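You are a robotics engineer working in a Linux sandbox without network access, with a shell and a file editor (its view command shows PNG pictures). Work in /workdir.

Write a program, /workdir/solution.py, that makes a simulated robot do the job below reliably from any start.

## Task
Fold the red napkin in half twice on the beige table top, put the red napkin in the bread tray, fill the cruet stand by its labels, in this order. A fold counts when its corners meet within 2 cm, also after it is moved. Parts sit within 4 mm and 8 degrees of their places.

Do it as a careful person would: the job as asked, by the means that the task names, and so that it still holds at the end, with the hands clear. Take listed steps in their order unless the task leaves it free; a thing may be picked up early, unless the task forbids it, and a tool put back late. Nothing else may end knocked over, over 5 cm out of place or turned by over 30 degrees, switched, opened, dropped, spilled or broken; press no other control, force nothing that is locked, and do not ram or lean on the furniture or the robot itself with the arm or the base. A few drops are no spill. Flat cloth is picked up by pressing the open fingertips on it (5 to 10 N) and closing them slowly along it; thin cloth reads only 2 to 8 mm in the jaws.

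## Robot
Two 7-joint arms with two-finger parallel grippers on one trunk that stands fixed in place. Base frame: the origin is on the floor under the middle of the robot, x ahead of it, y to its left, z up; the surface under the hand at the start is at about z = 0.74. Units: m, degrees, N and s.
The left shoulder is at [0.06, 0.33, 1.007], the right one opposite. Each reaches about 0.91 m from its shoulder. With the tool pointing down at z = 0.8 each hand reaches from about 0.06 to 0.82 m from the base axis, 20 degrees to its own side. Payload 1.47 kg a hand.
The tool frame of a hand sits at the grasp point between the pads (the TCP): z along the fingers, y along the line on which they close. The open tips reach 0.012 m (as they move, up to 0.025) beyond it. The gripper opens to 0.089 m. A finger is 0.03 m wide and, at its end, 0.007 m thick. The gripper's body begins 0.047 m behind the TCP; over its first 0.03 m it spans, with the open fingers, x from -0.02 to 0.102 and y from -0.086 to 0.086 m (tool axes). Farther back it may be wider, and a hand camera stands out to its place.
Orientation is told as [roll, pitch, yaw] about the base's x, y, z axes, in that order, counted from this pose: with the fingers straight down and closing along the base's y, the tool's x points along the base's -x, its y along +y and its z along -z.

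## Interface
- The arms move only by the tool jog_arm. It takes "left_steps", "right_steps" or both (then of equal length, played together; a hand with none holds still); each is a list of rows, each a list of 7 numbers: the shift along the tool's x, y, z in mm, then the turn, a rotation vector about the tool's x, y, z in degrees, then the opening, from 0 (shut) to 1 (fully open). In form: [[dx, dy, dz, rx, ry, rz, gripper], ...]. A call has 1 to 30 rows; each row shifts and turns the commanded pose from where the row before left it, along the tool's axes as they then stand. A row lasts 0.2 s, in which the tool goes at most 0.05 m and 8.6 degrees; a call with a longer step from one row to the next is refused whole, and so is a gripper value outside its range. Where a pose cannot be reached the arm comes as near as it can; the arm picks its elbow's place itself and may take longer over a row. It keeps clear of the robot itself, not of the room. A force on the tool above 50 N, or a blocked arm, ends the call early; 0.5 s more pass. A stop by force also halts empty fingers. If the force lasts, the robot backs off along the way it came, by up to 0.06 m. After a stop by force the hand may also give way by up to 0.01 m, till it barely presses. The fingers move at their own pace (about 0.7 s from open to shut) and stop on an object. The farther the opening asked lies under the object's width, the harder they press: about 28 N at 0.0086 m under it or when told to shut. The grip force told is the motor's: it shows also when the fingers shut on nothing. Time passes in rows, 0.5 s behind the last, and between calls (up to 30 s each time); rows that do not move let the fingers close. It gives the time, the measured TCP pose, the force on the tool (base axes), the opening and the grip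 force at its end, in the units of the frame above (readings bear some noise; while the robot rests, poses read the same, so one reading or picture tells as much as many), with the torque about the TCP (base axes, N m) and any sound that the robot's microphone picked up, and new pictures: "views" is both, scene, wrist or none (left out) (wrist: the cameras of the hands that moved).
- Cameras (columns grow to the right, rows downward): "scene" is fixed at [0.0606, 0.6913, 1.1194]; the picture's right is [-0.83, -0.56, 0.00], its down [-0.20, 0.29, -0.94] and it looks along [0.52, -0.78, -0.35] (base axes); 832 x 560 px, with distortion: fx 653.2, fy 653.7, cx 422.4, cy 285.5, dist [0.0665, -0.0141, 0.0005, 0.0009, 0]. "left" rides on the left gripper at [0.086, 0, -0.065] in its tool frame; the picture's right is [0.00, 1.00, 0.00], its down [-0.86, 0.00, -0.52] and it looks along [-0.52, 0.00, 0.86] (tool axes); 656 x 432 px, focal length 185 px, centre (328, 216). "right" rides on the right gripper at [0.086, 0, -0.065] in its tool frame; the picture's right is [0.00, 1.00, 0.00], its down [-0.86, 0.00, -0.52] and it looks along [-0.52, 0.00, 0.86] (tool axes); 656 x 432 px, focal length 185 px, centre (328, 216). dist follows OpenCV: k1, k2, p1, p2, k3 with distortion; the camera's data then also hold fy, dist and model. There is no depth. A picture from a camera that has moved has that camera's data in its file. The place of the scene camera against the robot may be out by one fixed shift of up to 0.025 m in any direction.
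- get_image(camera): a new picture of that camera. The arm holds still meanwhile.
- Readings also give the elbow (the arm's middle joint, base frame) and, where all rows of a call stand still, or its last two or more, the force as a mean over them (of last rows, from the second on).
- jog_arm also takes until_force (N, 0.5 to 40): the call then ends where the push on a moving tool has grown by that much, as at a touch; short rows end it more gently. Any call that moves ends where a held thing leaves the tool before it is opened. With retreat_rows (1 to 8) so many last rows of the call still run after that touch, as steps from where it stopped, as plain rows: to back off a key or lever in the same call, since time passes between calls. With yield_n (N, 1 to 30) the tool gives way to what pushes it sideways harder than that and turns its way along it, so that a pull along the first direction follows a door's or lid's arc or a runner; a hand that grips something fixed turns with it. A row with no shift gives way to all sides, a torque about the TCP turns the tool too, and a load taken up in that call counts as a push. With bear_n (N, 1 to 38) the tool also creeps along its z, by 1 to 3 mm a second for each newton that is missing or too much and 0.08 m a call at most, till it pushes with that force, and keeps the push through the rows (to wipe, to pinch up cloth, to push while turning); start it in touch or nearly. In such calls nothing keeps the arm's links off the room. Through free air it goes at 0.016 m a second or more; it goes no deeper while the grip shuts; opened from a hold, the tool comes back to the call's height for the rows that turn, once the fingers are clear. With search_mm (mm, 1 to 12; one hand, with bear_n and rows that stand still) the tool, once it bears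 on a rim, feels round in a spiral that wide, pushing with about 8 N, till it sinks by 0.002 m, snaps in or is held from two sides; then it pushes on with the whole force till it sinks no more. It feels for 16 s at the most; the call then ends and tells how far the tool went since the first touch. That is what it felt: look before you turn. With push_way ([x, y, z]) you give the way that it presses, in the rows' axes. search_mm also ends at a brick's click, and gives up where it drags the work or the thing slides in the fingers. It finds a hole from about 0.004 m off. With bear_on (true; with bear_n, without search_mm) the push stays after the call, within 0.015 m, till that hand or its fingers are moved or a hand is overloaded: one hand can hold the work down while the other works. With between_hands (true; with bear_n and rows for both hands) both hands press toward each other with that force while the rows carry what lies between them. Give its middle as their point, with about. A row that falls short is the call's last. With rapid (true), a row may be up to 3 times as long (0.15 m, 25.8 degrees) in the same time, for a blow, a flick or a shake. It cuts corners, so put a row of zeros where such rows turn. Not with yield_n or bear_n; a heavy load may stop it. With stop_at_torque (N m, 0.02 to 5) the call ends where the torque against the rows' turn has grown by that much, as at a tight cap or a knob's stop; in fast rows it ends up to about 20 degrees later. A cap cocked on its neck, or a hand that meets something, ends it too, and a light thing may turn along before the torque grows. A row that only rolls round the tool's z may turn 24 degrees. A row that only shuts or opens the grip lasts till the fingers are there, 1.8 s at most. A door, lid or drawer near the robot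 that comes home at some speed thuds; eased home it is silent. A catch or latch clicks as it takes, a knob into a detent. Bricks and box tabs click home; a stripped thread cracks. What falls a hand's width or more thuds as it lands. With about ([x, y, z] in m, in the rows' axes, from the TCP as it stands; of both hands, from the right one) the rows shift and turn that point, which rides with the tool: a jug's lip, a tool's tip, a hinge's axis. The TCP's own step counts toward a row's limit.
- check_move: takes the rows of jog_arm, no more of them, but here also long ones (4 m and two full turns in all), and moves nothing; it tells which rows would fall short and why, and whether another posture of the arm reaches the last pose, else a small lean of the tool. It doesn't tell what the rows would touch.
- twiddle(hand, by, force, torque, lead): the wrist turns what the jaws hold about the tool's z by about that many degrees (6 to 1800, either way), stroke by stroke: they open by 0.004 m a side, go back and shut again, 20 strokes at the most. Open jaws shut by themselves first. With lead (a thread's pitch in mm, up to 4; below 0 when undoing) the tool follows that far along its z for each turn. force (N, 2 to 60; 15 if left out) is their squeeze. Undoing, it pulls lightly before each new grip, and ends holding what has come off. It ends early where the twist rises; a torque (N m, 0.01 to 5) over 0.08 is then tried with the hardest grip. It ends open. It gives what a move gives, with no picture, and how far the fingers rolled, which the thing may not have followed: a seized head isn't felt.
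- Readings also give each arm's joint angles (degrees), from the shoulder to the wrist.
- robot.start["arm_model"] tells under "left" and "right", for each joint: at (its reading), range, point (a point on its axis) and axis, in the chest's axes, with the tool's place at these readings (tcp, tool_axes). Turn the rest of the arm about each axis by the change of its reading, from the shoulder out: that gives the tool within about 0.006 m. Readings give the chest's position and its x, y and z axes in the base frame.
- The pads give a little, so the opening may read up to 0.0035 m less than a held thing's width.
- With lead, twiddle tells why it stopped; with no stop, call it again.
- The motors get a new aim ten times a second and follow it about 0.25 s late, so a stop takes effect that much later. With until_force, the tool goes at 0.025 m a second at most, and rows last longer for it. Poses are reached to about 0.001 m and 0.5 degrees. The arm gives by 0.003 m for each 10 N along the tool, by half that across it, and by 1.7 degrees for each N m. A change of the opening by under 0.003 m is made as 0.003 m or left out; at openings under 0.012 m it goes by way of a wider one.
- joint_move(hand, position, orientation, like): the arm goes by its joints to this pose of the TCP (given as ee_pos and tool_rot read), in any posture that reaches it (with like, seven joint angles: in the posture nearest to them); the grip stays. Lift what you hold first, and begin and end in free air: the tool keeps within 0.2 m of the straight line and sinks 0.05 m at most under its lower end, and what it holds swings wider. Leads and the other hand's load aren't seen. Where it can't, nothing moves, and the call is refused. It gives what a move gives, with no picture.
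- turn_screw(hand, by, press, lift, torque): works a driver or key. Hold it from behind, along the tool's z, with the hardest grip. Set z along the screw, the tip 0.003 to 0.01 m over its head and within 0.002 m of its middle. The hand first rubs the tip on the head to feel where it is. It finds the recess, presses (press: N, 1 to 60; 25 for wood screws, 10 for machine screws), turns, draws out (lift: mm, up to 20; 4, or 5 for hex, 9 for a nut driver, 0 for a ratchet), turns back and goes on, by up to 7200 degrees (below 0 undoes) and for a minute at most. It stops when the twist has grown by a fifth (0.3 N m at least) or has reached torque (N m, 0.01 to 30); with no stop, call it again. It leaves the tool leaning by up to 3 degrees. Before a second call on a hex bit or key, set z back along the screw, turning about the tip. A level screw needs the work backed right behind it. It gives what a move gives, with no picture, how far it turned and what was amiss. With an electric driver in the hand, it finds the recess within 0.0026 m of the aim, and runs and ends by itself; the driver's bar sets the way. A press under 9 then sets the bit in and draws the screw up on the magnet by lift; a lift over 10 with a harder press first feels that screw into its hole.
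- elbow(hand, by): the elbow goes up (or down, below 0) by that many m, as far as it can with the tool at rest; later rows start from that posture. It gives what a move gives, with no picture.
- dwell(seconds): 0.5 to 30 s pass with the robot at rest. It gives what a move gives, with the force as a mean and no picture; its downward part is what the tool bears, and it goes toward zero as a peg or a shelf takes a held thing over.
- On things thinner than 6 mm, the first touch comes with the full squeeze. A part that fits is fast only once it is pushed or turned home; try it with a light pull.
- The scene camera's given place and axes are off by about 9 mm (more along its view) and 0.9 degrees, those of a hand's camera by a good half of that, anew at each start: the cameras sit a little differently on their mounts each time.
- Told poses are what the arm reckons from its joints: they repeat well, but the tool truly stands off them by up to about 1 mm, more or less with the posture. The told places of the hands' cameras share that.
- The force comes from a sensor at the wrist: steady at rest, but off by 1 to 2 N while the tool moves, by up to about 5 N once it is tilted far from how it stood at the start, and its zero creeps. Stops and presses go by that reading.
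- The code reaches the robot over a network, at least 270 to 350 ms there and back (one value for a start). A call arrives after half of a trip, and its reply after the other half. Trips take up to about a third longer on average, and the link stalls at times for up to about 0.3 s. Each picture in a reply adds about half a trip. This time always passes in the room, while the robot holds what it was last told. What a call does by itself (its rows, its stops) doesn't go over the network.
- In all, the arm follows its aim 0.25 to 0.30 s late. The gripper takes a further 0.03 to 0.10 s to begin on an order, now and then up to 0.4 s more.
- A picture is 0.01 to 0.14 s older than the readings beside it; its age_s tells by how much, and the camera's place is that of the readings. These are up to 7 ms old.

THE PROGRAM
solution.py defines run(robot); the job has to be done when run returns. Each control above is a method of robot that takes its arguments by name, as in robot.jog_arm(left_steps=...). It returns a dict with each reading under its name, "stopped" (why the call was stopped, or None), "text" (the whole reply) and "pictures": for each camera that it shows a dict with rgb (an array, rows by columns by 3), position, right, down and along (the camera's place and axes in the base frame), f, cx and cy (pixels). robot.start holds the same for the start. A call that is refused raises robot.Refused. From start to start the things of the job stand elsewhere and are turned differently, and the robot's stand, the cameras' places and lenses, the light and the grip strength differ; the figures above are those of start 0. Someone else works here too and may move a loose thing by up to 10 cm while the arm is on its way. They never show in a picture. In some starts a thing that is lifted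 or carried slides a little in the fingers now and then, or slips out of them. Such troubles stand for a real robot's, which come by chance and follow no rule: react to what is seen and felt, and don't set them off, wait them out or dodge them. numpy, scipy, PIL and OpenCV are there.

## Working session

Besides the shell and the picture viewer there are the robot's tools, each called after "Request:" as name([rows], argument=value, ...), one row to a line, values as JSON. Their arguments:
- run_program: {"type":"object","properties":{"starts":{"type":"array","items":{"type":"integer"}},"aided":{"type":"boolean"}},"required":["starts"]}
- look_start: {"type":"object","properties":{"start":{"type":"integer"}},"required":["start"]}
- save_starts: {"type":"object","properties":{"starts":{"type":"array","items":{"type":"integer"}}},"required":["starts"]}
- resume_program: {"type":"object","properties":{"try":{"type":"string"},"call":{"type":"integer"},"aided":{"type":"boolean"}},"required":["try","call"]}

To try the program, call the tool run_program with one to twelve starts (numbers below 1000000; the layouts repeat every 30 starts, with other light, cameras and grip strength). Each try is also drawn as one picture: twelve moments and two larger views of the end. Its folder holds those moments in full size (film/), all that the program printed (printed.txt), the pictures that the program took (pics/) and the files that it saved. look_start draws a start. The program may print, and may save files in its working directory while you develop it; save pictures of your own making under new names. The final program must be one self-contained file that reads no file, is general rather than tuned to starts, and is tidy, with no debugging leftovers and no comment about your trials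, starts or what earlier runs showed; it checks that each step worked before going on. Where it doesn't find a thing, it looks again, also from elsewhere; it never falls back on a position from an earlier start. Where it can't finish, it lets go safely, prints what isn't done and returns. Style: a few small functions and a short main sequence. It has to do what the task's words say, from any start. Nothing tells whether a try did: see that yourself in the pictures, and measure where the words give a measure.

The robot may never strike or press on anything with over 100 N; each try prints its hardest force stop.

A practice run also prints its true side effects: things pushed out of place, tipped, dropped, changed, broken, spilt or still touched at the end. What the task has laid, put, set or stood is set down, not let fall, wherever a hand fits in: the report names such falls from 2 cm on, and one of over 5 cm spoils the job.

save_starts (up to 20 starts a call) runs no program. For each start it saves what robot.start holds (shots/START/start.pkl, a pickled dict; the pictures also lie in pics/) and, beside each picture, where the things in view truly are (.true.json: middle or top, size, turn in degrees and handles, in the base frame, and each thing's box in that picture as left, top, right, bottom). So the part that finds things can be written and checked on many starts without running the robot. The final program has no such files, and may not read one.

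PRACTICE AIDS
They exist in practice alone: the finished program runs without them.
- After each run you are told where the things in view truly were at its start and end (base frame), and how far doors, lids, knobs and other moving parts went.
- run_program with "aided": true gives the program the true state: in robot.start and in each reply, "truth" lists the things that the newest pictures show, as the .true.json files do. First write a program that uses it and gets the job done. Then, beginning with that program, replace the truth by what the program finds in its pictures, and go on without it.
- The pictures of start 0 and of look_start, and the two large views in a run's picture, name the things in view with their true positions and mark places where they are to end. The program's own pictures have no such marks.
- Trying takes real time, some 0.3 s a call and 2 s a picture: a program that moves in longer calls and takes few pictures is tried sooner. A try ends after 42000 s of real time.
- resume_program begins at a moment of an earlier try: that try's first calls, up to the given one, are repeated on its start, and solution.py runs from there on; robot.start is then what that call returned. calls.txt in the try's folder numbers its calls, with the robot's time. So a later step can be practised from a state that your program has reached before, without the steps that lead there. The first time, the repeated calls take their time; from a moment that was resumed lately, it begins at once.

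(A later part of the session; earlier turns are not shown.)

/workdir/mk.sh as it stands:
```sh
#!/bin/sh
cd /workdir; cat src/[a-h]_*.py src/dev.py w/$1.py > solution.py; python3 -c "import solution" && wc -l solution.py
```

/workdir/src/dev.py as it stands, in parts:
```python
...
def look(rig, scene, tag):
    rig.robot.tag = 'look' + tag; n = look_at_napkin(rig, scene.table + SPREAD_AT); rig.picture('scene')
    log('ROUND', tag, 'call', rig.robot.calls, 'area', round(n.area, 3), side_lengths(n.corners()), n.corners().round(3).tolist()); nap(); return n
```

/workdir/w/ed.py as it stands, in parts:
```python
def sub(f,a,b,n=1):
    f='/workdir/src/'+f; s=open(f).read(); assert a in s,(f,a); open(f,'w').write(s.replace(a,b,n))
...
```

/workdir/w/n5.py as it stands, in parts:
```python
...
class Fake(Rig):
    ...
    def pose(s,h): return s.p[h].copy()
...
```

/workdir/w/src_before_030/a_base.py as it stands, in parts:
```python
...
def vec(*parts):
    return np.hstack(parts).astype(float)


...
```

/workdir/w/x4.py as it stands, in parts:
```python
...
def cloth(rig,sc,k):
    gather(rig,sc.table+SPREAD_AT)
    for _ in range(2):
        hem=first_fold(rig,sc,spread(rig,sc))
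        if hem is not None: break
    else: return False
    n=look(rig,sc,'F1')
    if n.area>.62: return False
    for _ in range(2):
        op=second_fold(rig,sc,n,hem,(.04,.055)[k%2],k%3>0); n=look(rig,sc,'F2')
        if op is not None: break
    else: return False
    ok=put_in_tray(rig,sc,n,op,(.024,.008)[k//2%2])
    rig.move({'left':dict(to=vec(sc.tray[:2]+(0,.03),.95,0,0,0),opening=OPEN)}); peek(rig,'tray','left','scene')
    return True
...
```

```bash
cd /workdir && cat src/a_base.py src/b_rig.py src/d_napkin.py
```

```text
"""Fold the napkin in half twice, lay it in the bread tray, then fill the cruet stand.

Lengths are in metres and angles in degrees, in the base frame. A hand's pose is
(x, y, z, spin, lean_x, lean_y): spin is the bearing of the camera side of the hand, and
lean is how far the fingers point towards +x and +y instead of straight down.
"""
import itertools
from collections import namedtuple

import cv2
import numpy as np
from scipy.ndimage import gaussian_filter1d, map_coordinates, maximum_filter1d, minimum_filter1d
from scipy.optimize import least_squares, linear_sum_assignment
from scipy.spatial.transform import Rotation

HANDS = ("left", "right")
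TABLE_Z = 0.74
OPEN, FINGERTIP = 0.0887, 0.024
UP, DOWN = np.array([0.0, 0.0, 1.0]), np.diag([-1.0, 1.0, -1.0])


class Failed(Exception):
    """A step could not be finished."""


# ---------------------------------------------------------------- geometry

def vec(*parts):
    return np.hstack(parts).astype(float)


def norm(v):
    return np.linalg.norm(v, axis=-1)


def unit(v):
    return v / np.maximum(norm(v), 1e-9)[..., None]


def heading(angle):
    return np.stack([np.cos(np.radians(angle)), np.sin(np.radians(angle))], -1)


def bearing(v):
    return np.degrees(np.arctan2(v[..., 1], v[..., 0]))


def left_of(v):
    return np.stack([-v[..., 1], v[..., 0]], -1)


def wrap(angle, middle=0, period=360):
    return (angle - middle + period / 2) % period + middle - period / 2


def grid(*ranges):
    return np.stack(np.meshgrid(*ranges, indexing="ij"), -1).reshape(-1, len(ranges))


def at_height(places, z):
    return np.concatenate([places[..., :2], np.full(places.shape[:-1] + (1,), z)], -1)


def turned(rotvec):
    return Rotation.from_rotvec(np.reshape(rotvec, (-1, 3)), degrees=True).as_matrix().reshape(np.shape(rotvec) + (3,))


def tool_axes(pose):
    """The tool's x, y and z as columns, for one pose or many."""
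    spin, lean_x, lean_y = np.moveaxis(pose[..., 3:6], -1, 0)
    return (turned(np.stack([lean_y, -lean_x, 0 * spin], -1))
            @ turned(np.stack([0 * spin, 0 * spin, spin + 180], -1)) @ DOWN)


def box(centre, half, rotvec=(0, 0, 0), rounding=0.0):
    return vec(centre), vec(half), turned(rotvec), rounding


def distance_to(points, boxes):
    """Signed distance from each point to the nearest box."""
    nearest = np.full(points.shape[:-1], 1.0)
    for centre, half, axes, rounding in boxes:
        out = np.abs((points - centre) @ axes) - half
        nearest = np.minimum(nearest, norm(np.maximum(out, 0)) + np.minimum(out.max(-1), 0) - rounding)
    return nearest


def room_for(centres, radii, boxes):
    """Least distance from a set of balls to the boxes."""
    return (distance_to(centres, boxes) - radii).min(-1)


# ---------------------------------------------------------------- kinematics

FOLDED = vec(30, -45, 0, 90, 0, 135, 90)


class Arm:
    """Kinematics and bulk of one arm; every method works on many postures at once."""

    def __init__(self, start, hand):
        model, chest = start["arm_model"][hand], vec(start["chest position"])
        self.sign = 1 if hand == "left" else -1
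        self.points, self.axes = np.array(model["point"]) + chest, unit(np.array(model["axis"]))
        self.tcp, self.tool = model["tcp"] + chest, np.array(model["tool_axes"]).T
        self.zero, self.limits = vec(model["at"]), np.array(model["range"]) + [6, -6]
        self.shoulder = self.points[0]

    def forward(self, joints):
        """TCP, tool axes, and the point and axis of each joint."""
        rot, shift = np.tile(np.eye(3), (len(joints), 1, 1)), np.zeros((len(joints), 3))
        points, axes = [], []
        for point, axis, angle in zip(self.points, self.axes, (joints - self.zero).T):
            points.append(rot @ point + shift)
            axes.append(rot @ axis)
            rot = rot @ turned(np.outer(angle, axis))
            shift = points[-1] - rot @ point
        return rot @ self.tcp + shift, rot @ self.tool, np.stack(points, 1), np.stack(axes, 1)

    def inverse(self, poses, swing):
        """Joint angles with the third one held at swing, and whether they reach the poses."""
        outward, goal = bearing(poses[:, :2] - self.shoulder[:2]), tool_axes(poses)
        joints = np.tile(vec(0, 15, 0, 95, 0, 60, 0), (len(poses), 1))
        joints[:, 2] = swing
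        joints[:, 0] = -self.sign * outward - 0.7 * joints[:, 2]
        joints[:, 6] = self.sign * (poses[:, 3] - outward)
        for _ in range(25):
            tcp, tool, points, axes = self.forward(joints)
            error = np.c_[poses[:, :3] - tcp, 0.3 * Rotation.from_matrix(goal @ tool.mT).as_rotvec()]
            slopes = np.concatenate([np.cross(axes, tcp[:, None] - points), 0.3 * axes], 2)
            slopes[:, 2] = 0
            step = np.degrees(slopes @ np.linalg.solve(slopes.mT @ slopes + 2e-4 * np.eye(6), error[..., None]))[..., 0]
            joints = np.clip(joints + step / np.maximum(1, norm(step) / 30)[:, None], *self.limits.T)
        return joints, (norm(error) < 0.001) & (joints[:, 3] > 30) & (joints[:, 5] > 8)

    def in_reach(self, pose):
        """The pose with the least further lean about the fingertips that the arm needs; low down, both tips stay level."""
        angles, radial = vec(0, 8, -8, 15, -15, 22, -22, 30, -30, 38, -38, 45, -45), unit(pose[:2] - self.shoulder[:2])
        leans = np.concatenate([np.outer(angles[:7 if pose[2] < 0.79 else 0], heading(pose[3])), np.outer(angles, radial)])
        poses = pose + np.c_[np.zeros((len(leans), 4)), leans]
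        poses[:, :3] -= FINGERTIP * (tool_axes(poses)[..., 2] + UP)
        return poses[self.inverse(poses, 0)[1].argmax()]

    def balls(self, joints, opening=OPEN):
        """Centres and radii of balls that cover the arm, with a margin, and its hand."""
        tcp, tool, points, axes = self.forward(joints)
        elbow, wrist = points[:, 3], points[:, 5]
        knee = wrist - axes[:, 4] * ((wrist - elbow) * axes[:, 4]).sum(1, keepdims=True)
        spine = np.stack([elbow, knee, 0.7 * knee + 0.3 * wrist, 0.4 * knee + 0.6 * wrist, wrist], 1)
        links = np.concatenate([spine, spine - 0.08 * axes[:, [3, 3, 3, 5, 5]], points[:, 6:]], 1)
        hand, radii = hand_balls(tcp, tool, opening)
        return np.concatenate([links, hand], 1), np.r_[np.full(links.shape[1], 0.066), radii]

    def clearance(self, joints, opening, boxes):
        return room_for(*self.balls(joints, opening), boxes)

    def route(self, start, goal, boxes):
        """Postures that lead to goal: straight there, or by way of others where that gives more room."""
        stops = np.array([start, goal, np.r_[goal[:6], start[6]], np.r_[start[:6], goal[6]]]
                         + [vec(base, *FOLDED[1:]) for base in (start[0], FOLDED[0])]
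                         + [vec(40, -15, 0, 120, 0, 75, roll) for roll in (start[6], goal[6])])
        legs = np.linspace(stops[:, None] + 0 * stops, stops + 0 * stops[:, None], 12)
        lack = np.maximum(0.02 - self.clearance(legs.reshape(-1, 7), OPEN, boxes), 0).reshape(legs.shape[:3])
        cost = 1 + np.abs(legs[-1] - legs[0]).max(-1) / 90 + 10 * lack.sum(0) + 300 * np.maximum(np.diff(lack, axis=0), 0).sum(0)
        ways = [(0, *between, 1) for count in range(3) for between in itertools.permutations(range(2, len(stops)), count)]
        return stops[list(min(ways, key=lambda way: cost[way[:-1], way[1:]].sum())[1:])]


def hand_balls(tcp, tool, opening):
    """Centres and radii of balls that cover a hand with its camera."""
    finger = [(x, side * (opening / 2 + y), z, r) for x in (-0.011, 0.011) for side in (-1, 1)
              for y, z, r in ((0.004, 0.02, 0.005), (0.004, 0.005, 0.005), (0.018, -0.018, 0.011),
                              (0.025, -0.035, 0.012), (0.03, -0.052, 0.012))]
    body = [(0, y, z, 0.04) for y in (-0.022, 0.022) for z in (-0.105, -0.14)]
    balls = np.array(finger + body + [(0.086, 0, -0.07, 0.03), (0.06, 0, -0.11, 0.02)])
    return tcp[..., None, :] + balls[:, :3] @ tool.mT, balls[:, 3]


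def furniture(table):
    """Keep-out zones round the table's middle: the cabinet, its handle, the mixer and the leaflet."""
    middle = vec(table, TABLE_Z)
    return [box(middle + (0.25, -0.895, 0), (0.5, 0.5, 2)), box(middle + (-0.28, -0.92, 0), (0.04, 0.5, 0.52)),
            box(middle + (-0.1, 0.75, 0), (0.25, 0.3, 0.2)),
            box(middle + (0.235, 0.035, 0.124), (0.17, 0.285, 0.01), (0, -54, 0))]


# ---------------------------------------------------------------- cameras

class View:
    """One picture of a hand's camera, put right by how the camera sits on its mount (mm and degrees, picture axes)."""

    def __init__(self, picture, mount=np.zeros(6)):
        axes = np.c_[picture["right"], picture["down"], picture["along"]]
        self.position, self.axes = picture["position"] + axes @ mount[:3] / 1000, axes @ turned(mount[3:])
        self.focal, self.middle = picture["f"], vec(picture["cx"], picture["cy"]) - 0.5
        self.rgb = picture["rgb"].astype(np.float32)
        self.clear = np.ones(self.rgb.shape[:2], np.float32)
        self.tones = cv2.GaussianBlur(np.log(self.rgb + 20), (0, 0), 0.6)
        self.warmth = self.tones[..., 0] - self.tones[..., 2]
        down, right = np.gradient(self.tones, axis=(0, 1))
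        self.slopes = np.stack([(right * right).sum(2), (right * down).sum(2), (down * down).sum(2)], -1)

    def hide_fingers(self, tcp, tool, width):
        """Mark the pixels that the fingers, and anything between them, may cover."""
        tip, half = 0.012 if width > 0.085 else 0.026, width / 2
        finger = np.array([(0.017, 0, 0), (0.017, 0.011, 0), (0.017, 0.014, -0.025), (0.02, 0.04, -0.036),
                           (0.02, 0.05, -0.055), (-0.017, 0, -0.055), (-0.017, -0.001, 0)]) + (0, half, tip)
        shapes = [self.project(tcp + finger * (1, side, 1) @ tool.T).astype(np.int32) for side in (-1, 1)]
        for shape in shapes if width > 0.045 else [np.concatenate(shapes)]:
            cv2.fillConvexPoly(self.clear, cv2.convexHull(shape), 0)
        self.clear[shapes[0][4, 1]:] = 0
        return self

    def balance(self, table):
        """Measure colours against the table top's, as (brightness, red less green, green less blue)."""
        points = at_height(table + grid(np.arange(-0.35, 0.12, 0.01), np.arange(-0.35, 0.35, 0.01)), TABLE_Z)
        colours = self.tones @ np.float32([[1 / 3, 1, 0], [1 / 3, -1, 1], [1 / 3, 0, -1]])
        self.colours = colours - np.median(self.sample(colours, points)[self.sees(points)], 0)
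        return self

    def project(self, points):
        rays = (points - self.position) @ self.axes
        return self.middle + self.focal * rays[..., :2] / np.maximum(rays[..., 2:], 1e-3)

    def sample(self, image, points):
        """An image derived from the picture, read at these points; 0 outside it."""
        pixels = self.project(points).astype(np.float32).reshape(-1, 1, 2)
        parts = [cv2.remap(image, pixels[i:i + 30000], None, cv2.INTER_LINEAR) for i in range(0, len(pixels), 30000)]
        return np.concatenate(parts).reshape(points.shape[:-1] + image.shape[2:])

    def sees(self, points):
        return self.sample(self.clear, points) > 0.99


# Stretches of an open finger's outline as its camera sees it (tool axes, mm).
FINGER_OUTLINE = np.array([[(15, 50.2, 10.1), (15, 48, 10.1)], [(10, 44.5, 10), (-10, 44.5, 10)],
                           [(-15, 44.9, 7), (-15, 44.9, -16)], [(15, 53.1, -18), (15, 52.7, -6)],
                           [(15, 52.1, 2), (15, 52, 9)]]) / 1000


def calibrate(pictures, tcp, tool):
    """How the camera sits on its mount, from where its open fingers show in the pictures."""
    view = View(pictures[-1])
    bright = np.max([p["rgb"].mean(2) for p in pictures], 0)
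    lines = tcp + np.stack([FINGER_OUTLINE, FINGER_OUTLINE[:, ::-1] * (1, -1, 1)]).reshape(-1, 2, 3) @ tool.T
    points = (np.linspace(lines[:, 0], lines[:, 1], 5, axis=1).reshape(-1, 3) - view.position) @ view.axes
    outward = left_of(unit(view.project(lines[:, 1]) - view.project(lines[:, 0]))).repeat(5, 0)

    def pixels(mount):
        rays = (points - mount[..., None, :3] / 1000) @ turned(mount[..., 3:])
        return view.middle + view.focal * rays[..., :2] / rays[..., 2:]

    def shade(where):
        return np.log(map_coordinates(bright, [where[..., 1], where[..., 0]], order=1) + 10)

    mounts, steps = grid(*[np.arange(-21, 22, 1.5)] * 3, *[[0]] * 3), np.linspace(-3.5, 3.5, 29)
    mount = mounts[(shade(pixels(mounts) + 1.5 * outward) - shade(pixels(mounts) - 1.5 * outward)).sum(1).argmax()]
    for _ in range(5):
        rise = np.maximum(np.diff(shade(pixels(mount)[:, None] + steps[:, None] * outward[:, None])), 0) ** 2 + 1e-9
        edge = pixels(mount) + outward * (rise @ (steps[1:] + steps[:-1]) / 2 / rise.sum(1))[:, None]
        mount = least_squares(lambda guess: np.r_[((pixels(guess) - edge) * outward).sum(1), (4, 2, 1.5) * guess[3:]],
                              mount, loss="soft_l1", f_scale=0.5).x
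    return mount


# ---------------------------------------------------------------- motion

class Rig:
    """The robot, its latest readings, and what is known about its cameras and the table's place."""

    def __init__(self, robot):
        self.robot, self.reading = robot, robot.start
        self.arms = {hand: Arm(robot.start, hand) for hand in HANDS}
        self.opening = dict.fromkeys(HANDS, OPEN)
        self.mounts, self.table = dict.fromkeys(HANDS, np.zeros(6)), None

    def call(self, control, **arguments):
        self.reading = getattr(self.robot, control)(**arguments)
        return self.reading["stopped"]

    def joints(self, hand):
        return vec(self.reading[hand + "_joint angles"])

    def width(self, hand):
        return self.reading[hand + "_grip_width"]

    def tool(self, hand):
        return Rotation.from_euler("xyz", self.reading[hand + "_tool_rot"], degrees=True).as_matrix() @ DOWN

    def pose(self, hand):
        tcp, tool = vec(self.reading[hand + "_ee_pos"]), self.tool(hand)
        lean = np.degrees(np.arccos(min(1, -tool[2, 2]))) * unit(tool[:2, 2])
        spin = bearing(turned([-lean[1], lean[0], 0]) @ tool[:, 0])
        arm = self.arms[hand]
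        return vec(tcp, wrap(spin, bearing(tcp - arm.shoulder) + arm.sign * self.joints(hand)[6]), lean)

    def picture(self, hand):
        return self.robot.get_image(camera=hand)["pictures"][hand]

    def look(self, hand):
        view = View(self.picture(hand), self.mounts[hand])
        return view.hide_fingers(self.pose(hand)[:3], self.tool(hand), self.width(hand))

    def move(self, ways, step=0.04, **options):
        """Take each hand along straight lines through its waypoints; returns why it stopped early, if it did.

        A waypoint may give: to (the pose or its first part), by (a shift), z, spin, lean, opening, rows.
        """
        ways = {hand: way if isinstance(way, list) else [way] for hand, way in ways.items()}
        paths = {hand: [vec(self.pose(hand), self.opening[hand])] for hand in ways}
        for points in itertools.zip_longest(*ways.values(), fillvalue={}):
            goals = [waypoint(path[-1], point) for path, point in zip(paths.values(), points)]
            spans = [goal - path[-1] for path, goal in zip(paths.values(), goals)]
            count = max([p.get("rows", 1) for p in points] + [norm(s[:3]) / step for s in spans]
                        + [(abs(s[3]) + norm(s[4:6])) / 8 for s in spans])
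            for path, goal in zip(paths.values(), goals):
                path.extend(np.linspace(path[-1], goal, int(np.ceil(count)) + 1)[1:])
        rows = {hand: as_rows(np.array(path)) for hand, path in paths.items()}
        for first in range(0, len(next(iter(rows.values()))), 30):
            part = {hand: rows[hand][first:first + 30] for hand in rows}
            stopped = self.call("jog_arm", **{hand + "_steps": part[hand] for hand in part}, **options)
            self.opening.update({hand: part[hand][-1][6] * OPEN for hand in part})
            if stopped:
                return stopped
            slack = 0.03 if "bear_n" in options else 0.012
            if any(norm(self.pose(hand)[:3] - paths[hand][first + len(part[hand])][:3]) > slack for hand in part):
                log('SHORT', [(h, self.pose(h), paths[h][-1]) for h in part])
                return "fell short"
        return None

    def swing(self, hand, joints, halvings=2):
        """Go straight to a posture by the joints, in shorter legs if the robot refuses."""
        tcp, tool = self.arms[hand].forward(joints[None])[:2]
        angles = Rotation.from_matrix(tool[0] @ DOWN).as_euler("xyz", degrees=True)
        try:
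            return self.call("joint_move", hand=hand, position=tcp[0].tolist(), orientation=angles.tolist(),
                             like=joints.tolist())
        except self.robot.Refused:
            if not halvings:
                return "refused"
        return self.swing(hand, (self.joints(hand) + joints) / 2, halvings - 1) or self.swing(hand, joints, halvings - 1)

    def go_to(self, hand, joints):
        """Bring a raised hand to a posture, round the furniture and the other arm."""
        other = other_hand(hand)
        centres, radii = self.arms[other].balls(self.joints(other)[None])
        boxes = [box(centre, (0, 0, 0), rounding=radius) for centre, radius in zip(centres[0], radii) if radius > 0.025]
        if self.table is not None:
            boxes += furniture(self.table) + [box(vec(self.table, TABLE_Z), (0.38, 0.36, 0.1))]
        for _ in range(3):
            if np.abs(joints - self.joints(hand)).max() < 3:
                return
            if not any(self.swing(hand, stop) for stop in self.arms[hand].route(self.joints(hand), joints, boxes)):
                return
            self.move({hand: dict(by=(0, 0.03 * np.sign(0.05 - self.pose(hand)[1]), 0.03))})
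        raise Failed(f"the {hand} arm finds no way")

    def travel(self, hand, pose):
        """Go to a pose through free air, with the elbow as square as the furniture allows."""
        arm, swings = self.arms[hand], vec(0, -20, -40)
        joints, reached = arm.inverse(np.tile(arm.in_reach(pose), (3, 1)), swings)
        room = np.minimum(arm.clearance(joints, OPEN, [] if self.table is None else furniture(self.table)), 0.03)
        self.go_to(hand, joints[np.where(reached, room + 1e-4 * swings, -1).argmax()])

    def travel_both(self, poses):
        for hand in sorted(HANDS, key=lambda hand: self.pose(hand)[2]):
            self.travel(hand, poses[hand])

    def rest(self, hand):
        """Bring a raised hand to its resting place, out of the other one's way."""
        if hand == "left":
            self.travel(hand, vec(0.28, 0.42, 1.1, 20, 0, 0))
        else:
            self.go_to(hand, FOLDED)


def other_hand(hand):
    return HANDS[hand == "left"]


def waypoint(state, point):
    """The pose and opening that a waypoint asks for, starting from state."""
    state = state.copy()
    for key, first in (("to", 0), ("z", 2), ("spin", 3), ("lean", 4), ("opening", 6)):
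        if key in point:
            state[first:first + np.size(point[key])] = point[key]
    state[:3] += point.get("by", 0)
    return state


def as_rows(path):
    tools = tool_axes(path)
    shifts = (np.diff(path[:, :3], axis=0)[:, None] @ tools[:-1])[:, 0]
    turns = Rotation.from_matrix(tools[:-1].mT @ tools[1:]).as_rotvec(degrees=True)
    return np.c_[1000 * shifts, turns, np.clip(path[1:, 6] / OPEN, 0, 1)].tolist()


# ---------------------------------------------------------------- seeing the napkin

SIDE = 0.32
SPREAD_AT = vec(-0.175, 0.17)


def redness(view):
    return view.tones @ np.float32([1, -2, 1])


def cloth_box(views, table):
    """A list with the box round the napkin, if it is in sight."""
    try:
        centre, size, turn = cv2.minAreaRect(np.float32(Napkin(views, table + (-0.15, 0.05)).outline))
    except Failed:
        return []
    return [box(vec(centre, TABLE_Z), vec(size, 0.12) / 2, turn * UP)]


class Napkin:
    """The napkin's outline where all views agree on it, anticlockwise with a point every 2 mm."""

    def __init__(self, views, middle, z=TABLE_Z + 0.002):
        cells = grid(*[np.arange(-0.3, 0.3, 0.001)] * 2) + middle
        points = np.c_[cells, np.full(len(cells), z)]
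        seen = np.array([view.sees(points) for view in views])
        red = np.array([view.sample(redness(view), points) for view in views]) > 0.25
        mask = ((red | ~seen).all(0) & seen.any(0)).reshape(600, 600).astype(np.uint8)
        mask = cv2.morphologyEx(mask, cv2.MORPH_OPEN, np.ones((3, 3)))
        contours = cv2.findContours(mask, cv2.RETR_EXTERNAL, cv2.CHAIN_APPROX_NONE)[0]
        contour = max(contours, key=cv2.contourArea, default=np.zeros((1, 1, 2), np.int32))
        self.area = cv2.contourArea(contour) * 1e-6 / SIDE ** 2
        if self.area < 0.08:
            raise Failed("the napkin is not in sight")
        line = gaussian_filter1d(cells[0] + 0.001 * contour[:, 0, ::-1], 1.5, axis=0, mode="wrap")
        run = np.r_[0, np.cumsum(norm(np.diff(line, axis=0)))]
        self.outline = np.stack([np.interp(np.arange(0, run[-1], 0.002), run, part) for part in line.T], 1)

    def at(self, index):
        return self.outline[index % len(self.outline)]

    def angles(self, span):
        """The inner angle at every point of the outline, measured over span points each way."""
        ahead, back = (np.roll(self.outline, shift, 0) - self.outline for shift in (-span, span))
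        return (bearing(back) - bearing(ahead)) % 360

    def tips(self):
        angles = self.angles(12)
        return np.flatnonzero((angles == minimum_filter1d(angles, 31, mode="wrap")) & (angles < 135))

    def straight_run(self, tip, way):
        """For how many points the outline runs nearly straight on from a tip."""
        points = self.at(tip + way * np.arange(166)) - self.at(tip)
        bulge = np.tril(np.abs(left_of(unit(points)) @ points.T)).max(1)
        return int(np.argmax(np.r_[bulge > 0.004 + 0.03 * norm(points), True])) - 1

    def corner(self, way, among=True):
        """The outermost corner in a direction, where the two edges that lead to it cross."""
        index = np.where(among, self.outline @ way, -np.inf).argmax()
        lines = [(self.at(index + side * np.arange(4, 11)).mean(0), self.at(index + side * np.arange(11, 18)).mean(0))
                 for side in (-1, 1)]
        normals = np.array([left_of(unit(b - a)) for a, b in lines])
        crossing = np.linalg.lstsq(normals, [n @ a for n, (a, b) in zip(normals, lines)])[0]
        return crossing if norm(crossing - self.at(index)) < 0.008 else self.at(index)

    def corners(self):
        """The four outermost corners, anticlockwise from the near right one."""
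        turn = wrap(cv2.minAreaRect(np.float32(1000 * self.outline))[2], 0, 90)
        return np.array([self.corner(way) for way in heading(turn + vec(-135, -45, 45, 135))])

    def crossings(self, point, way):
        """Where a line through the napkin crosses its outline."""
        off, along = np.abs((self.outline - point) @ left_of(way)), (self.outline - self.outline.mean(0)) @ way
        ends = self.outline[[np.where(side * along > 0, off, 1).argmin() for side in (-1, 1)]]
        return point + np.outer((ends - point) @ way, way)

    def missing(self):
        """How much of each corner is missing, going by the middles of its two edges."""
        corners, normals, levels = self.corners(), [], []
        for a, b in zip(corners, np.roll(corners, -1, 0)):
            ends = self.outline[norm(self.outline - (a + np.outer([0.25, 0.75], b - a))[:, None]).argmin(1)]
            normals.append(left_of(unit(ends[1] - ends[0])))
            levels.append(normals[-1] @ ends[0])
        crossings = [np.linalg.lstsq([normals[i - 1], normals[i]], [levels[i - 1], levels[i]])[0] for i in range(4)]
        return norm(np.array(crossings)[:, None] - self.outline).min(1)

    def flaws(self):
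        """How much the right, far, left and near edges lack, in length and at their corners."""
        missing = self.missing()
        return np.maximum(missing, np.roll(missing, -1)) + np.maximum(0.312 - side_lengths(self.corners()), 0)


def side_lengths(corners):
    return norm(np.roll(corners, -1, 0) - corners)


def lookouts(rig, middle):
    return {hand: arm.in_reach(vec(middle + (0, 0.1 * arm.sign), 1.03, 90 * arm.sign, 0, 0)) for hand, arm in rig.arms.items()}


def gather(rig, middle):
    """Bring both hands, from wherever they are, over the napkin's place."""
    rig.travel_both(lookouts(rig, middle))


def look_at_napkin(rig, middle):
    rig.move({hand: dict(to=pose, opening=OPEN) for hand, pose in lookouts(rig, middle).items()})
    return Napkin([rig.look(hand) for hand in HANDS], middle)
```

```bash
cd /workdir && cat w/n5.py; cat w/ed.py; cat src/e_cruets.py
```

```text
# dry run of the cloth steps with a kinematic stand-in
__name__='x'; exec(open('w/n6.py').read())
def log(*a): pass
peek=nap=say=log; START=0; ROUNDS=1
class Fake(Rig):
    calls=0
    def __init__(s,st):
        s.arms={h:Arm(st,h) for h in HANDS}; s.opening=dict.fromkeys(HANDS,OPEN); s.p={}; s.scene=None; s.bad=[]; s.robot=s; s.w=.05
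    def pose(s,h): return s.p[h].copy()
    def rest(s,h): s.p[h]=vec(.141,-.283,1.3,-60,0,0)
    def width(s,h): return s.w
    def travel(s,h,p): s.p[h]=p
    def look(s,h): return None
    picture=look
    def move(s,ways,step=.04,**o):
        ways={h:w if isinstance(w,list) else [w] for h,w in ways.items()}
        for pts in itertools.zip_longest(*ways.values(),fillvalue={}):
            a=dict(s.p)
            if 'opening' in pts[0]: s.w=max(pts[0]['opening'],.004)
            for h,p in zip(ways,pts): s.p[h]=waypoint(vec(s.p[h],0),p)[:6]
            for f in (.5,1):
                P={h:a[h]+f*(s.p[h]-a[h]) for h in HANDS}
                for h in ways:
                    arm=s.arms[h]; q,ok=arm.inverse(P[h][None],0); c=arm.clearance(q,.04,furniture(s.scene.table))[0]
                    e=norm(arm.forward(q)[0][0]-P[h][:3]); c2=room_for(*hand_balls(P[h][:3],tool_axes(P[h]),min(s.w,.088)),s.scene.obstacles())
                    if (not ok[0] and (e>.004 or q[0,3]<22)) or c<0 or c2<0: s.bad.append((h[0],(P[h]-vec(s.scene.table,0,0,0,0)).round(2).tolist(),'q',q[0,[3,5,6]].round().tolist(),'e%.0f c%.0f %.0f'%(1e3*e,1e3*c,1e3*c2)))
                    if P[h][2]<.772 and f==1 and o.get('bear_n') and abs(tool_axes(P[h])[2,1])>.08: s.bad.append((h[0],'unlevel',P[h].round(2).tolist()))
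                (l,r),(rr,_)=(hand_balls(P[h][:3],tool_axes(P[h]),.04) for h in HANDS); g=(norm(l[:,None]-rr)-r[:,None]-r).min()
                if g<.02: s.bad.append(('gap',round(float(g),3),P['left'].round(2).tolist(),P['right'].round(2).tolist()))
Real=Napkin
class Shape(Napkin):
    def __init__(s,c,a,b,turn):
        k=c+np.array([(-a,-b),(a,-b),(a,b),(-a,b),(-a,-b)])/2@np.array([heading(turn),heading(turn+90)])
        s.outline=np.concatenate([np.linspace(p,q,int(norm(p-q)/.002),endpoint=False) for p,q in zip(k,k[1:])]); s.area=a*b/SIDE**2
if len(sys.argv)>2: exec(open('w/%s.py'%sys.argv[2]).read())
def Napkin(*a): return AFTER
def free_corners(rig,place,way):
    u=unit(rig.p['left'][:2]-rig.p['right'][:2]); h=.161
    return np.array([place+.14*way+h*u,place+.14*way-h*u])
def hem_ends(rig,h,mid,hem): return mid+np.outer((-.14,.14),left_of(hem))
def find_tray(v,m,r): return m,1
seen=set()
for s in eval(sys.argv[1]):
    th=L[s]; st=load(f'shots/{s}/start.pkl'); rig=Fake(st); rig.sc=sc=rig.scene=mk(th); rig.out=[]; T=sc.table
    if tuple(T) in seen and len(sys.argv)<4: continue
    seen.add(tuple(T)); make_room(rig,sc)
    def home(): rig.p=lookouts(rig,T+SPREAD_AT)
    def rep(t):
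        if rig.bad: print('  ',t,len(rig.bad),*rig.bad[0], '...',*(rig.bad[-1] if len(rig.bad)>1 else ()))
        rig.bad=[]
    print(s,T,(sc.tray[:2]-T).round(2))
    sq=Shape(T+SPREAD_AT,.322,.322,0); ends=norm(sq.corners()[:,None]-sq.outline).argmin(1)
    for side in (0,1,3):
        ch,inw=hem_spots(sq,*ends[[side,side-3]],1); plan=plan_pinches(rig,sc,ch); home()
        if plan: shake_out(rig,sc,*plan,inw); rig.move({h:dict(to=p) for h,p in lookouts(rig,T+SPREAD_AT).items()}); rep('H%d'%side)
        else: print('   H%d infeasible'%side)
    home(); hem=first_fold(rig,sc,sq); rep('F1'+'LR'[int(hem[1]<0)])
    half=Shape(T+FOLD_AT,.325,.155,FOLD_LINE); AFTER=Shape(T+FOLD_AT,.15,.155,FOLD_LINE)
    home(); op=second_fold(rig,sc,half,hem,.04,1); rep('F2')
    n=AFTER; AFTER=Shape(sc.tray[:2]-.25*heading(sc.tray[2]-90),.155,.15,sc.tray[2]); home(); put_in_tray(rig,sc,n,op); rep('tray')
def sub(f,a,b,n=1):
    f='/workdir/src/'+f; s=open(f).read(); assert a in s,(f,a); open(f,'w').write(s.replace(a,b,n))
def cut(f,a,b,new=''):
    f='/workdir/src/'+f; s=open(f).read(); i=s.index(a); j=s.index(b,i) if b else len(s); open(f,'w').write(s[:i]+new+s[j:])


# ---------------------------------------------------------------- the scene

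class Scene:
    """Where things were last seen: the stand and the tray as (x, y, turn), the cruets by their feet."""

    def __init__(self, views, table):
        self.table = table
        for reach in (0.03, 0.12):
            self.stand, stand_fit = find_stand(views, vec(table + (0.05, 0.03), 0), (reach, reach, 8))
            if stand_fit > 0.42:
                break
        self.tray, tray_fit = find_tray(views, vec(table + (-0.19, -0.15), 0), (0.1, 0.12, 45))
        self.tray[2] = wrap(self.tray[2], 0, 90)
        self.rings, self.cruets = read_labels(views, self.stand), find_cruets(views, table, self.stand, self.tray)
        self.cloth = cloth_box(views, table)
        self.sure = stand_fit > 0.35 and tray_fit > 0.4
        log('SCENE', self.stand, round(stand_fit, 2), self.tray, round(tray_fit, 2), list(map(int, self.rings.values()))); compare(self)

    def slot(self, name):
        return slots(self.stand)[self.rings[name]]

    def waiting(self):
        """The cruets that are not in their rings."""
        return [name for name in CRUETS if name not in self.cruets or norm(self.cruets[name] - self.slot(name)) > 0.02]

    def obstacles(self, *but):
        things = {name: box(foot, (0.004, 0.004, CRUETS[name] - 0.01), rounding=0.013) for name, foot in self.cruets.items()}
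        things["rings"] = box(vec(self.stand[:2], TABLE_Z), (0.022, 0.122, RING_TOP), (0, 0, self.stand[2]))
        things["plate"] = box(slots(self.stand, -0.009, 0)[2], (0.034, 0.128, 0.004), (0, 0, self.stand[2]))
        things["tray"] = tray_box(self.tray)
        return furniture(self.table) + [thing for name, thing in things.items() if name not in but]


def find_bearings(rig):
    """Calibrate both hands' cameras and find the table."""
    first = {hand: rig.robot.start["pictures"][hand] for hand in HANDS}
    for y in (0.22, 0.3, 0.14):
        rig.travel("left", vec(0.4, y, 1.1, 90, 0, 0))
        rig.mounts["left"] = calibrate([first["left"], rig.picture("left")], rig.pose("left")[:3], rig.tool("left"))
        table, fit = find_table([rig.look("left")])
        log('TABLE', table, round(fit, 2), TRUTH.get('beige table top', {}).get('top'))
        if fit > 0.4:
            break
    else:
        raise Failed("the table is not in sight")
    rig.table = table[:2]
    rig.travel("right", vec(rig.table + (-0.07, 0), 1.0, -90, 0, 0))
    rig.mounts["right"] = calibrate([first["right"], rig.picture("right")], rig.pose("right")[:3], rig.tool("right"))


def survey(rig):
    """Look the table over with both hands, and again from elsewhere if something is not found."""
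    views = []
    rig.robot.tag = f'survey{rig.robot.calls}'
    for x, stations in ((-0.07, [(0.25, 0), (0.12, -0.1), (0, -0.19)]), (-0.17, [(0.05, -0.15), (0.25, 0.03)])):
        for station in stations:
            poses = {hand: arm.in_reach(vec(rig.table + (x, y), 1.0, 90 * arm.sign, 0, 0))
                     for (hand, arm), y in zip(rig.arms.items(), station)}
            if not views:
                rig.travel_both(poses)
            rig.move({hand: dict(to=poses[hand], opening=OPEN) for hand in HANDS})
            views += [rig.look(hand).balance(rig.table) for hand in HANDS]
        scene = Scene(views, rig.table)
        if scene.sure and len(scene.cruets) == len(CRUETS):
            break
    if not scene.sure:
        raise Failed("the cruet stand or the bread tray is not in sight")
    return scene


# ---------------------------------------------------------------- moving cruets

GRIP_HEIGHT, LOOK_Z, TRAVEL_Z, WIDE, LOOSE = 0.047, 0.87, 0.93, 0.046, 0.040
Carry = namedtuple("Carry", "merit name hand tilt posture pick_spin place_spin")


def hold_pose(foot, spin, tilt):
    """Hand poses that hold an upright cruet with its foot at this point."""
    spin = np.asarray(spin)[..., None]
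    pose = np.concatenate([foot + 0 * spin, spin, tilt * heading(spin[..., 0])], -1)
    pose[..., :3] += GRIP_HEIGHT * UP - 0.008 * tool_axes(pose)[..., 2]
    return pose


def holds_at(arm, foot, tilt, opening, boxes):
    """Spins for holding a cruet there, and by spin and elbow swing their merits and the postures above."""
    offsets, swings = np.arange(-135, 136, 15), [0] if arm.sign > 0 else [0, -20, -40]
    spins, (offset, swing) = bearing(foot[:2] - arm.shoulder[:2]) + offsets, grid(offsets, swings).T
    poses = hold_pose(foot, spins.repeat(len(swings)), tilt)
    (low, low_ok), (high, high_ok) = (arm.inverse(poses + rise * np.eye(6)[2], swing) for rise in (0, TRAVEL_Z - poses[0, 2]))
    room = arm.clearance(np.linspace(low, high, 4).reshape(-1, 7), opening, boxes).reshape(4, -1).min(0)
    merit = np.minimum(room, 0.015) - 1e-4 * abs(tilt) - 1e-5 * np.abs(offset) - 3e-5 * np.abs(swing)
    return spins, np.where(low_ok & high_ok, merit, -1).reshape(len(spins), -1), high.reshape(len(spins), -1, 7)


def plan_carry(rig, scene, name, source, target):
    """The roomiest way for one hand to take a cruet from source to target."""
    plans, boxes = [Carry(-1, name, *[None] * 5)], scene.obstacles(name, "rings", "plate")
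    for (hand, arm), tilt in itertools.product(rig.arms.items(), (0, 15, 28, 40)):
        if norm(np.array([source, target])[:, :2] - arm.shoulder[:2]).max() < 0.73 + 0.004 * tilt and max(plan.merit for plan in plans) < 0.014 - 1e-4 * tilt:
            pick_spins, pick, postures = holds_at(arm, source, tilt, WIDE, boxes)
            place_spins, place, _ = holds_at(arm, target, tilt, LOOSE, boxes)
            turn = np.abs(pick_spins[:, None] - place_spins)[..., None]
            merits = (0.9 * np.minimum(pick[:, None], place) + 0.1 * np.maximum(pick[:, None], place)
                      - 1e-5 * turn - 5e-4 * np.maximum(turn * tilt / 40 - 70, 0))
            i, j, swing = np.unravel_index(merits.argmax(), merits.shape)
            plans.append(Carry(merits.max(), name, hand, tilt, postures[i, swing], pick_spins[i], place_spins[j]))
    return max(plans, key=lambda plan: plan.merit)


def plan_parking(rig, scene, name, near, suits):
    """A plan and a target for moving a cruet to a free place that suits, as near to a point as may be."""
    spots = at_height(scene.table + grid(np.arange(-0.335, 0.09, 0.02), np.arange(-0.32, 0.33, 0.02)), TABLE_Z)
    spots = spots[suits(spots)]
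    liking = np.minimum(distance_to(spots + 0.015 * UP, scene.obstacles(name) + scene.cloth), 0.055) - 0.04 * norm(spots - near)
    options = []
    while len(options) < 6 and not any(plan.merit > 0.005 for plan, _ in options):
        spot = spots[liking.argmax()]
        options.append((plan_carry(rig, scene, name, scene.cruets[name], spot), spot))
        liking[norm(spots - spot) < 0.05] = -1
    return max(options, key=lambda option: option[0].merit)


def low_way(arm, scene, plan, source, target, spins):
    """Hand poses that carry a cruet from source to target, round or just over what stands between."""
    share, lifts = np.linspace(0, 1, 14)[:, None], vec(0.016, 0.042, 0.055, 0.085, 0.115)
    bends = at_height(grid(*[np.arange(-0.6, 0.61, 0.15)] * 2), 0)[:, None]
    tracks = source + share * (target - source) + share * (1 - share) * bends
    feet = tracks + lifts[:, None, None, None] * UP
    poses = hold_pose(feet, np.linspace(*spins, 14) + 0 * feet[..., 0], plan.tilt)
    boxes = scene.obstacles(plan.name) + scene.cloth
    room = np.minimum(room_for(*hand_balls(poses[..., :3], tool_axes(poses), 0.032), boxes),
                      room_for(feet[..., None, :] + np.outer((0.01, 0.04), UP), 0.019, boxes))
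    level = maximum_filter1d(np.argmax((room > 0.006) | (lifts == lifts[-1])[:, None, None], 0), 3)
    off_table = (np.abs(tracks - vec(scene.table, TABLE_Z)) > (0.35, 0.34, 1)).any((1, 2))
    cost = (norm(np.diff(tracks, axis=1)) * (0.02 + lifts[level[:, 1:]])).sum(1) + off_table
    ways = [poses[level[k], k, range(14)] for k in np.argsort(cost)[:20]] + [poses[-1, len(bends) // 2]]
    for way in ways:
        joints, reached = arm.inverse(way, plan.posture[2])
        if reached.all() and arm.clearance(joints, 0.032, furniture(scene.table)).min() > 0:
            break
    log('  way', (way[:, 2] - TABLE_Z - GRIP_HEIGHT).round(2))
    return way


def holding(rig, hand):
    return 0.026 < rig.width(hand) < 0.036


def pick_up(rig, scene, plan):
    """Take a close look at a cruet and grip it; returns its foot, or None if it is not there."""
    hand, foot = plan.hand, scene.cruets[plan.name]
    rig.go_to(hand, plan.posture)
    rig.move({hand: dict(to=hold_pose(foot, plan.pick_spin, plan.tilt), z=LOOK_Z, opening=OPEN)})
    rig.robot.tag = plan.name + '-low'
    view = rig.look(hand)
    place, fit = search(lambda places: cap_fit(view, at_height(places, foot[2]), CRUETS[plan.name]),
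                        foot[:2], (0.01, 0.01), vec(0.002, 0.002))
    log('  low', round(fit, 2), err(plan.name, place))
    if fit < 0.7:
        return None
    foot = at_height(place, foot[2])
    pose = hold_pose(foot, plan.pick_spin, plan.tilt)
    if (rig.move({hand: [dict(to=pose[:2], opening=WIDE, rows=2), dict(z=foot[2] + CRUETS[plan.name] + 0.02, rows=2)]})
            or rig.move({hand: dict(to=pose)}, until_force=4)):
        return None
    rig.move({hand: dict(opening=0)})
    return foot if holding(rig, hand) else None


def set_down(rig, hand, pose, in_ring):
    """Lower the held cruet until it stands, feeling for the ring's mouth if it lands on the rim."""
    rig.move({hand: dict(to=pose, by=(0, 0, 0.031 if in_ring else 0.012))}, step=0.02)
    rig.move({hand: dict(to=pose, by=(0, 0, -0.008))}, until_force=3, step=0.003)
    log('  down dz', round(rig.pose(hand)[2] - pose[2], 4), rig.width(hand))
    if in_ring and holding(rig, hand) and rig.pose(hand)[2] > pose[2] + 0.012:
        rig.move({hand: dict(rows=3)}, bear_n=6, search_mm=6, push_way=(rig.tool(hand).T @ -UP).tolist())
        log('  SEARCH dz', round(rig.pose(hand)[2] - pose[2], 4))
    return holding(rig, hand) and rig.pose(hand)[2] < pose[2] + 0.012


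def look_at_stand(rig, scene, hand):
    """Find the stand anew from close by, with the hand that is to fill it."""
    rig.travel(hand, vec(scene.stand[:2] + (-0.1, 0.04 * rig.arms[hand].sign), 0.9, 0, 12, 0))
    rig.robot.tag = 'stand'
    stand, fit = find_stand([rig.look(hand)], scene.stand, (0.015, 0.015, 6))
    log('  stand', stand, round(fit, 2), err('stand', stand[:2] - 0.009 * heading(stand[2])))
    seated = [name for name in CRUETS if name not in scene.waiting()]
    scene.stand = stand
    scene.cruets.update({name: scene.slot(name) for name in seated})
    return fit > 0.3


def move_cruet(rig, scene, plan, spot=None):
    """Carry a cruet to a spot on the table, or else into its ring; tells whether it stands there now."""
    log('MOVE', plan.name, plan.hand, plan.tilt, round(plan.merit, 3), 'spins', round(plan.pick_spin), round(plan.place_spin), spot, 't', rig.reading['time'])
    hand, done = plan.hand, False
    rig.rest(other_hand(hand))
    if spot is None and not look_at_stand(rig, scene, hand):
        return False
    target = scene.slot(plan.name) if spot is None else spot
    if (source := pick_up(rig, scene, plan)) is not None:
        way = low_way(rig.arms[hand], scene, plan, source, target, (plan.pick_spin, plan.place_spin))
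        if not rig.move({hand: [dict(to=pose) for pose in way]}, step=0.03):
            done = set_down(rig, hand, hold_pose(target, plan.place_spin, plan.tilt), spot is None)
        if not done and holding(rig, hand):
            put_back(rig, scene, plan, source)
    rig.move({hand: dict(opening=max(LOOSE, rig.width(hand)))})
    rig.move({hand: [dict(z=LOOK_Z + 0.01, rows=4), dict(z=TRAVEL_Z, opening=OPEN)]})
    scene.cruets[plan.name] = target
    peek(rig, plan.name + '-done', hand); log('  END', done, err(plan.name, target))
    return done


def put_back(rig, scene, plan, source):
    """Return the held cruet to where it came from."""
    pose = hold_pose(source, plan.pick_spin, plan.tilt)
    log('  PUT BACK')
    here = rig.pose(plan.hand)
    way = hold_pose(np.linspace(at_height(here, TABLE_Z), source, 8) + 0.12 * UP, np.linspace(here[3], pose[3], 8), plan.tilt)
    rig.move({plan.hand: [dict(to=stop) for stop in way]}, step=0.03)
    set_down(rig, plan.hand, pose, source[2] > TABLE_Z + 0.002)


def out_of_the_way(scene, name, feet):
    """Whether a cruet there leaves room for working the napkin."""
    zone = box(vec(scene.table + (-0.17, 0.16), TABLE_Z), (0.2, 0.2, 1))
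    return distance_to(feet, [zone]) > (0.03 if CRUETS[name] == SHORT else 0.08)


def make_room(rig, scene):
    """Set aside the cruets that stand where the napkin is to be folded."""
    for _ in range(8):
        options = [plan_parking(rig, scene, name, foot, lambda spots: out_of_the_way(scene, name, spots + (-0.003, 0.025, 0)))
                   for name, foot in scene.cruets.items() if not out_of_the_way(scene, name, foot)]
        plan, spot = max(options, key=lambda option: option[0].merit, default=(None, None))
        if plan is None or plan.merit < -0.004:
            break
        if not move_cruet(rig, scene, plan, spot):
            scene = survey(rig)
    return scene


def next_carry(rig, scene, relayed):
    """The next cruet to move, the short ones first; one that no hand can bring to its ring goes to a spot in front."""
    options, front = [], vec(scene.stand[:2] - (0.15, 0), TABLE_Z)
    for name in sorted((name for name in scene.waiting() if name in scene.cruets), key=CRUETS.get):
        options.append((plan_carry(rig, scene, name, scene.cruets[name], scene.slot(name)), None))
        if options[-1][0].merit < 0 and name not in relayed:
            options.append(plan_parking(rig, scene, name, front, lambda spots: spots[:, 0] < scene.stand[0] - 0.08))
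        if options[-1][0].merit > 0:
            break
    plan, spot = max(options, key=lambda option: option[0].merit, default=(None, None))
    if plan is None or plan.merit < -0.025:
        raise Failed("out of sight or reach: " + ", ".join(scene.waiting()))
    return plan, spot


def fill_stand(rig):
    """Put each cruet in the ring with its label, and check the stand with a last survey."""
    scene, relayed, setbacks = survey(rig), [], 0
    while scene.waiting():
        if setbacks > 6:
            raise Failed("not in the stand: " + ", ".join(scene.waiting()))
        plan, spot = next_carry(rig, scene, relayed)
        done = move_cruet(rig, scene, plan, spot)
        if done and spot is not None:
            relayed.append(plan.name)
        if not done or not scene.waiting():
            scene, setbacks = survey(rig), setbacks + 1
```

```bash
cd /workdir && python3 - <<'E'
exec(open('w/ed.py').read())
import re
for f in ('src/f_cloth.py','src/dev.py','w/x4.py'):
    s=open(f).read(); s=s.replace('scene.table + SPREAD_AT','scene.spread').replace('sc.table+SPREAD_AT','sc.spread'); open(f,'w').write(s)
s=open('w/n5.py').read().replace('T+SPREAD_AT','spread_place(T)').replace('rig.out=[]; T=sc.table','rig.out=[]; T=sc.table; sc.spread=spread_place(T)'); open('w/n5.py','w').write(s)
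sub('d_napkin.py','''SIDE = 0.32
SPREAD_AT = vec(-0.175, 0.17)
''','''SIDE = 0.32


def spread_place(table):
    """Where the napkin is spread: on the table's near left quarter, and nearer its edge if the table is far off."""
    return table + (np.interp(table[0], (0.66, 0.71), (-0.175, -0.198)), 0.17)
''')
sub('e_cruets.py','        self.table = table\n','        self.table, self.spread = table, spread_place(table)\n')
sub('a_base.py','angles[:7 if pose[2] < 0.79 else 0]','angles[:9 if pose[2] < 0.79 else 0]')
E
grep -n SPREAD_AT src/*.py w/x4.py w/n5.py w/n6.py; python3 w/n5.py '[5,12,17,22,24]' x4 all | cut -c1-260
```

```text
5 [ 0.71 -0.05] [-0.19 -0.15]
   tray 6 l [-0.19, -0.19, 0.8, 3.0, 7.49, 0.39] q [39.0, 68.0, 58.0] e0 c134 -6 ... l [-0.19, -0.22, 0.78, 3.0, 14.98, 0.79] q [35.0, 64.0, 65.0] e0 c108 -27
12 [ 0.71 -0.05] [-0.2  -0.22]
   tray 6 l [-0.21, -0.26, 0.8, -1.0, 10.5, -15.23] q [51.0, 46.0, 54.0] e0 c87 -8 ... l [-0.21, -0.28, 0.78, -1.0, 12.22, -18.29] q [45.0, 42.0, 55.0] e0 c66 -32
17 [0.71 0.05] [-0.22 -0.18]
   tray 6 l [-0.23, -0.23, 0.8, -2.0, 0.0, 0.0] q [74.0, 58.0, 48.0] e0 c102 -4 ... l [-0.23, -0.25, 0.78, -2.0, 0.0, 0.0] q [66.0, 59.0, 49.0] e0 c77 -24
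22 [0.71 0.1 ] [-0.24 -0.13]
   H0 infeasible
   tray 6 l [-0.24, -0.17, 0.8, 0.0, 0.0, 0.0] q [104.0, 45.0, 45.0] e0 c158 -4 ... l [-0.24, -0.2, 0.78, 0.0, 0.0, 0.0] q [99.0, 45.0, 46.0] e0 c133 -24
24 [ 0.71 -0.05] [-0.23 -0.21]
   tray 6 l [-0.24, -0.25, 0.8, -2.0, 17.26, -3.82] q [54.0, 53.0, 67.0] e0 c87 -8 ... l [-0.25, -0.28, 0.77, -2.0, 29.98, -1.05] q [45.0, 55.0, 80.0] e0 c60 -30
```

```bash
cd /workdir && ./mk.sh x4
```

```text
1415 solution.py
```

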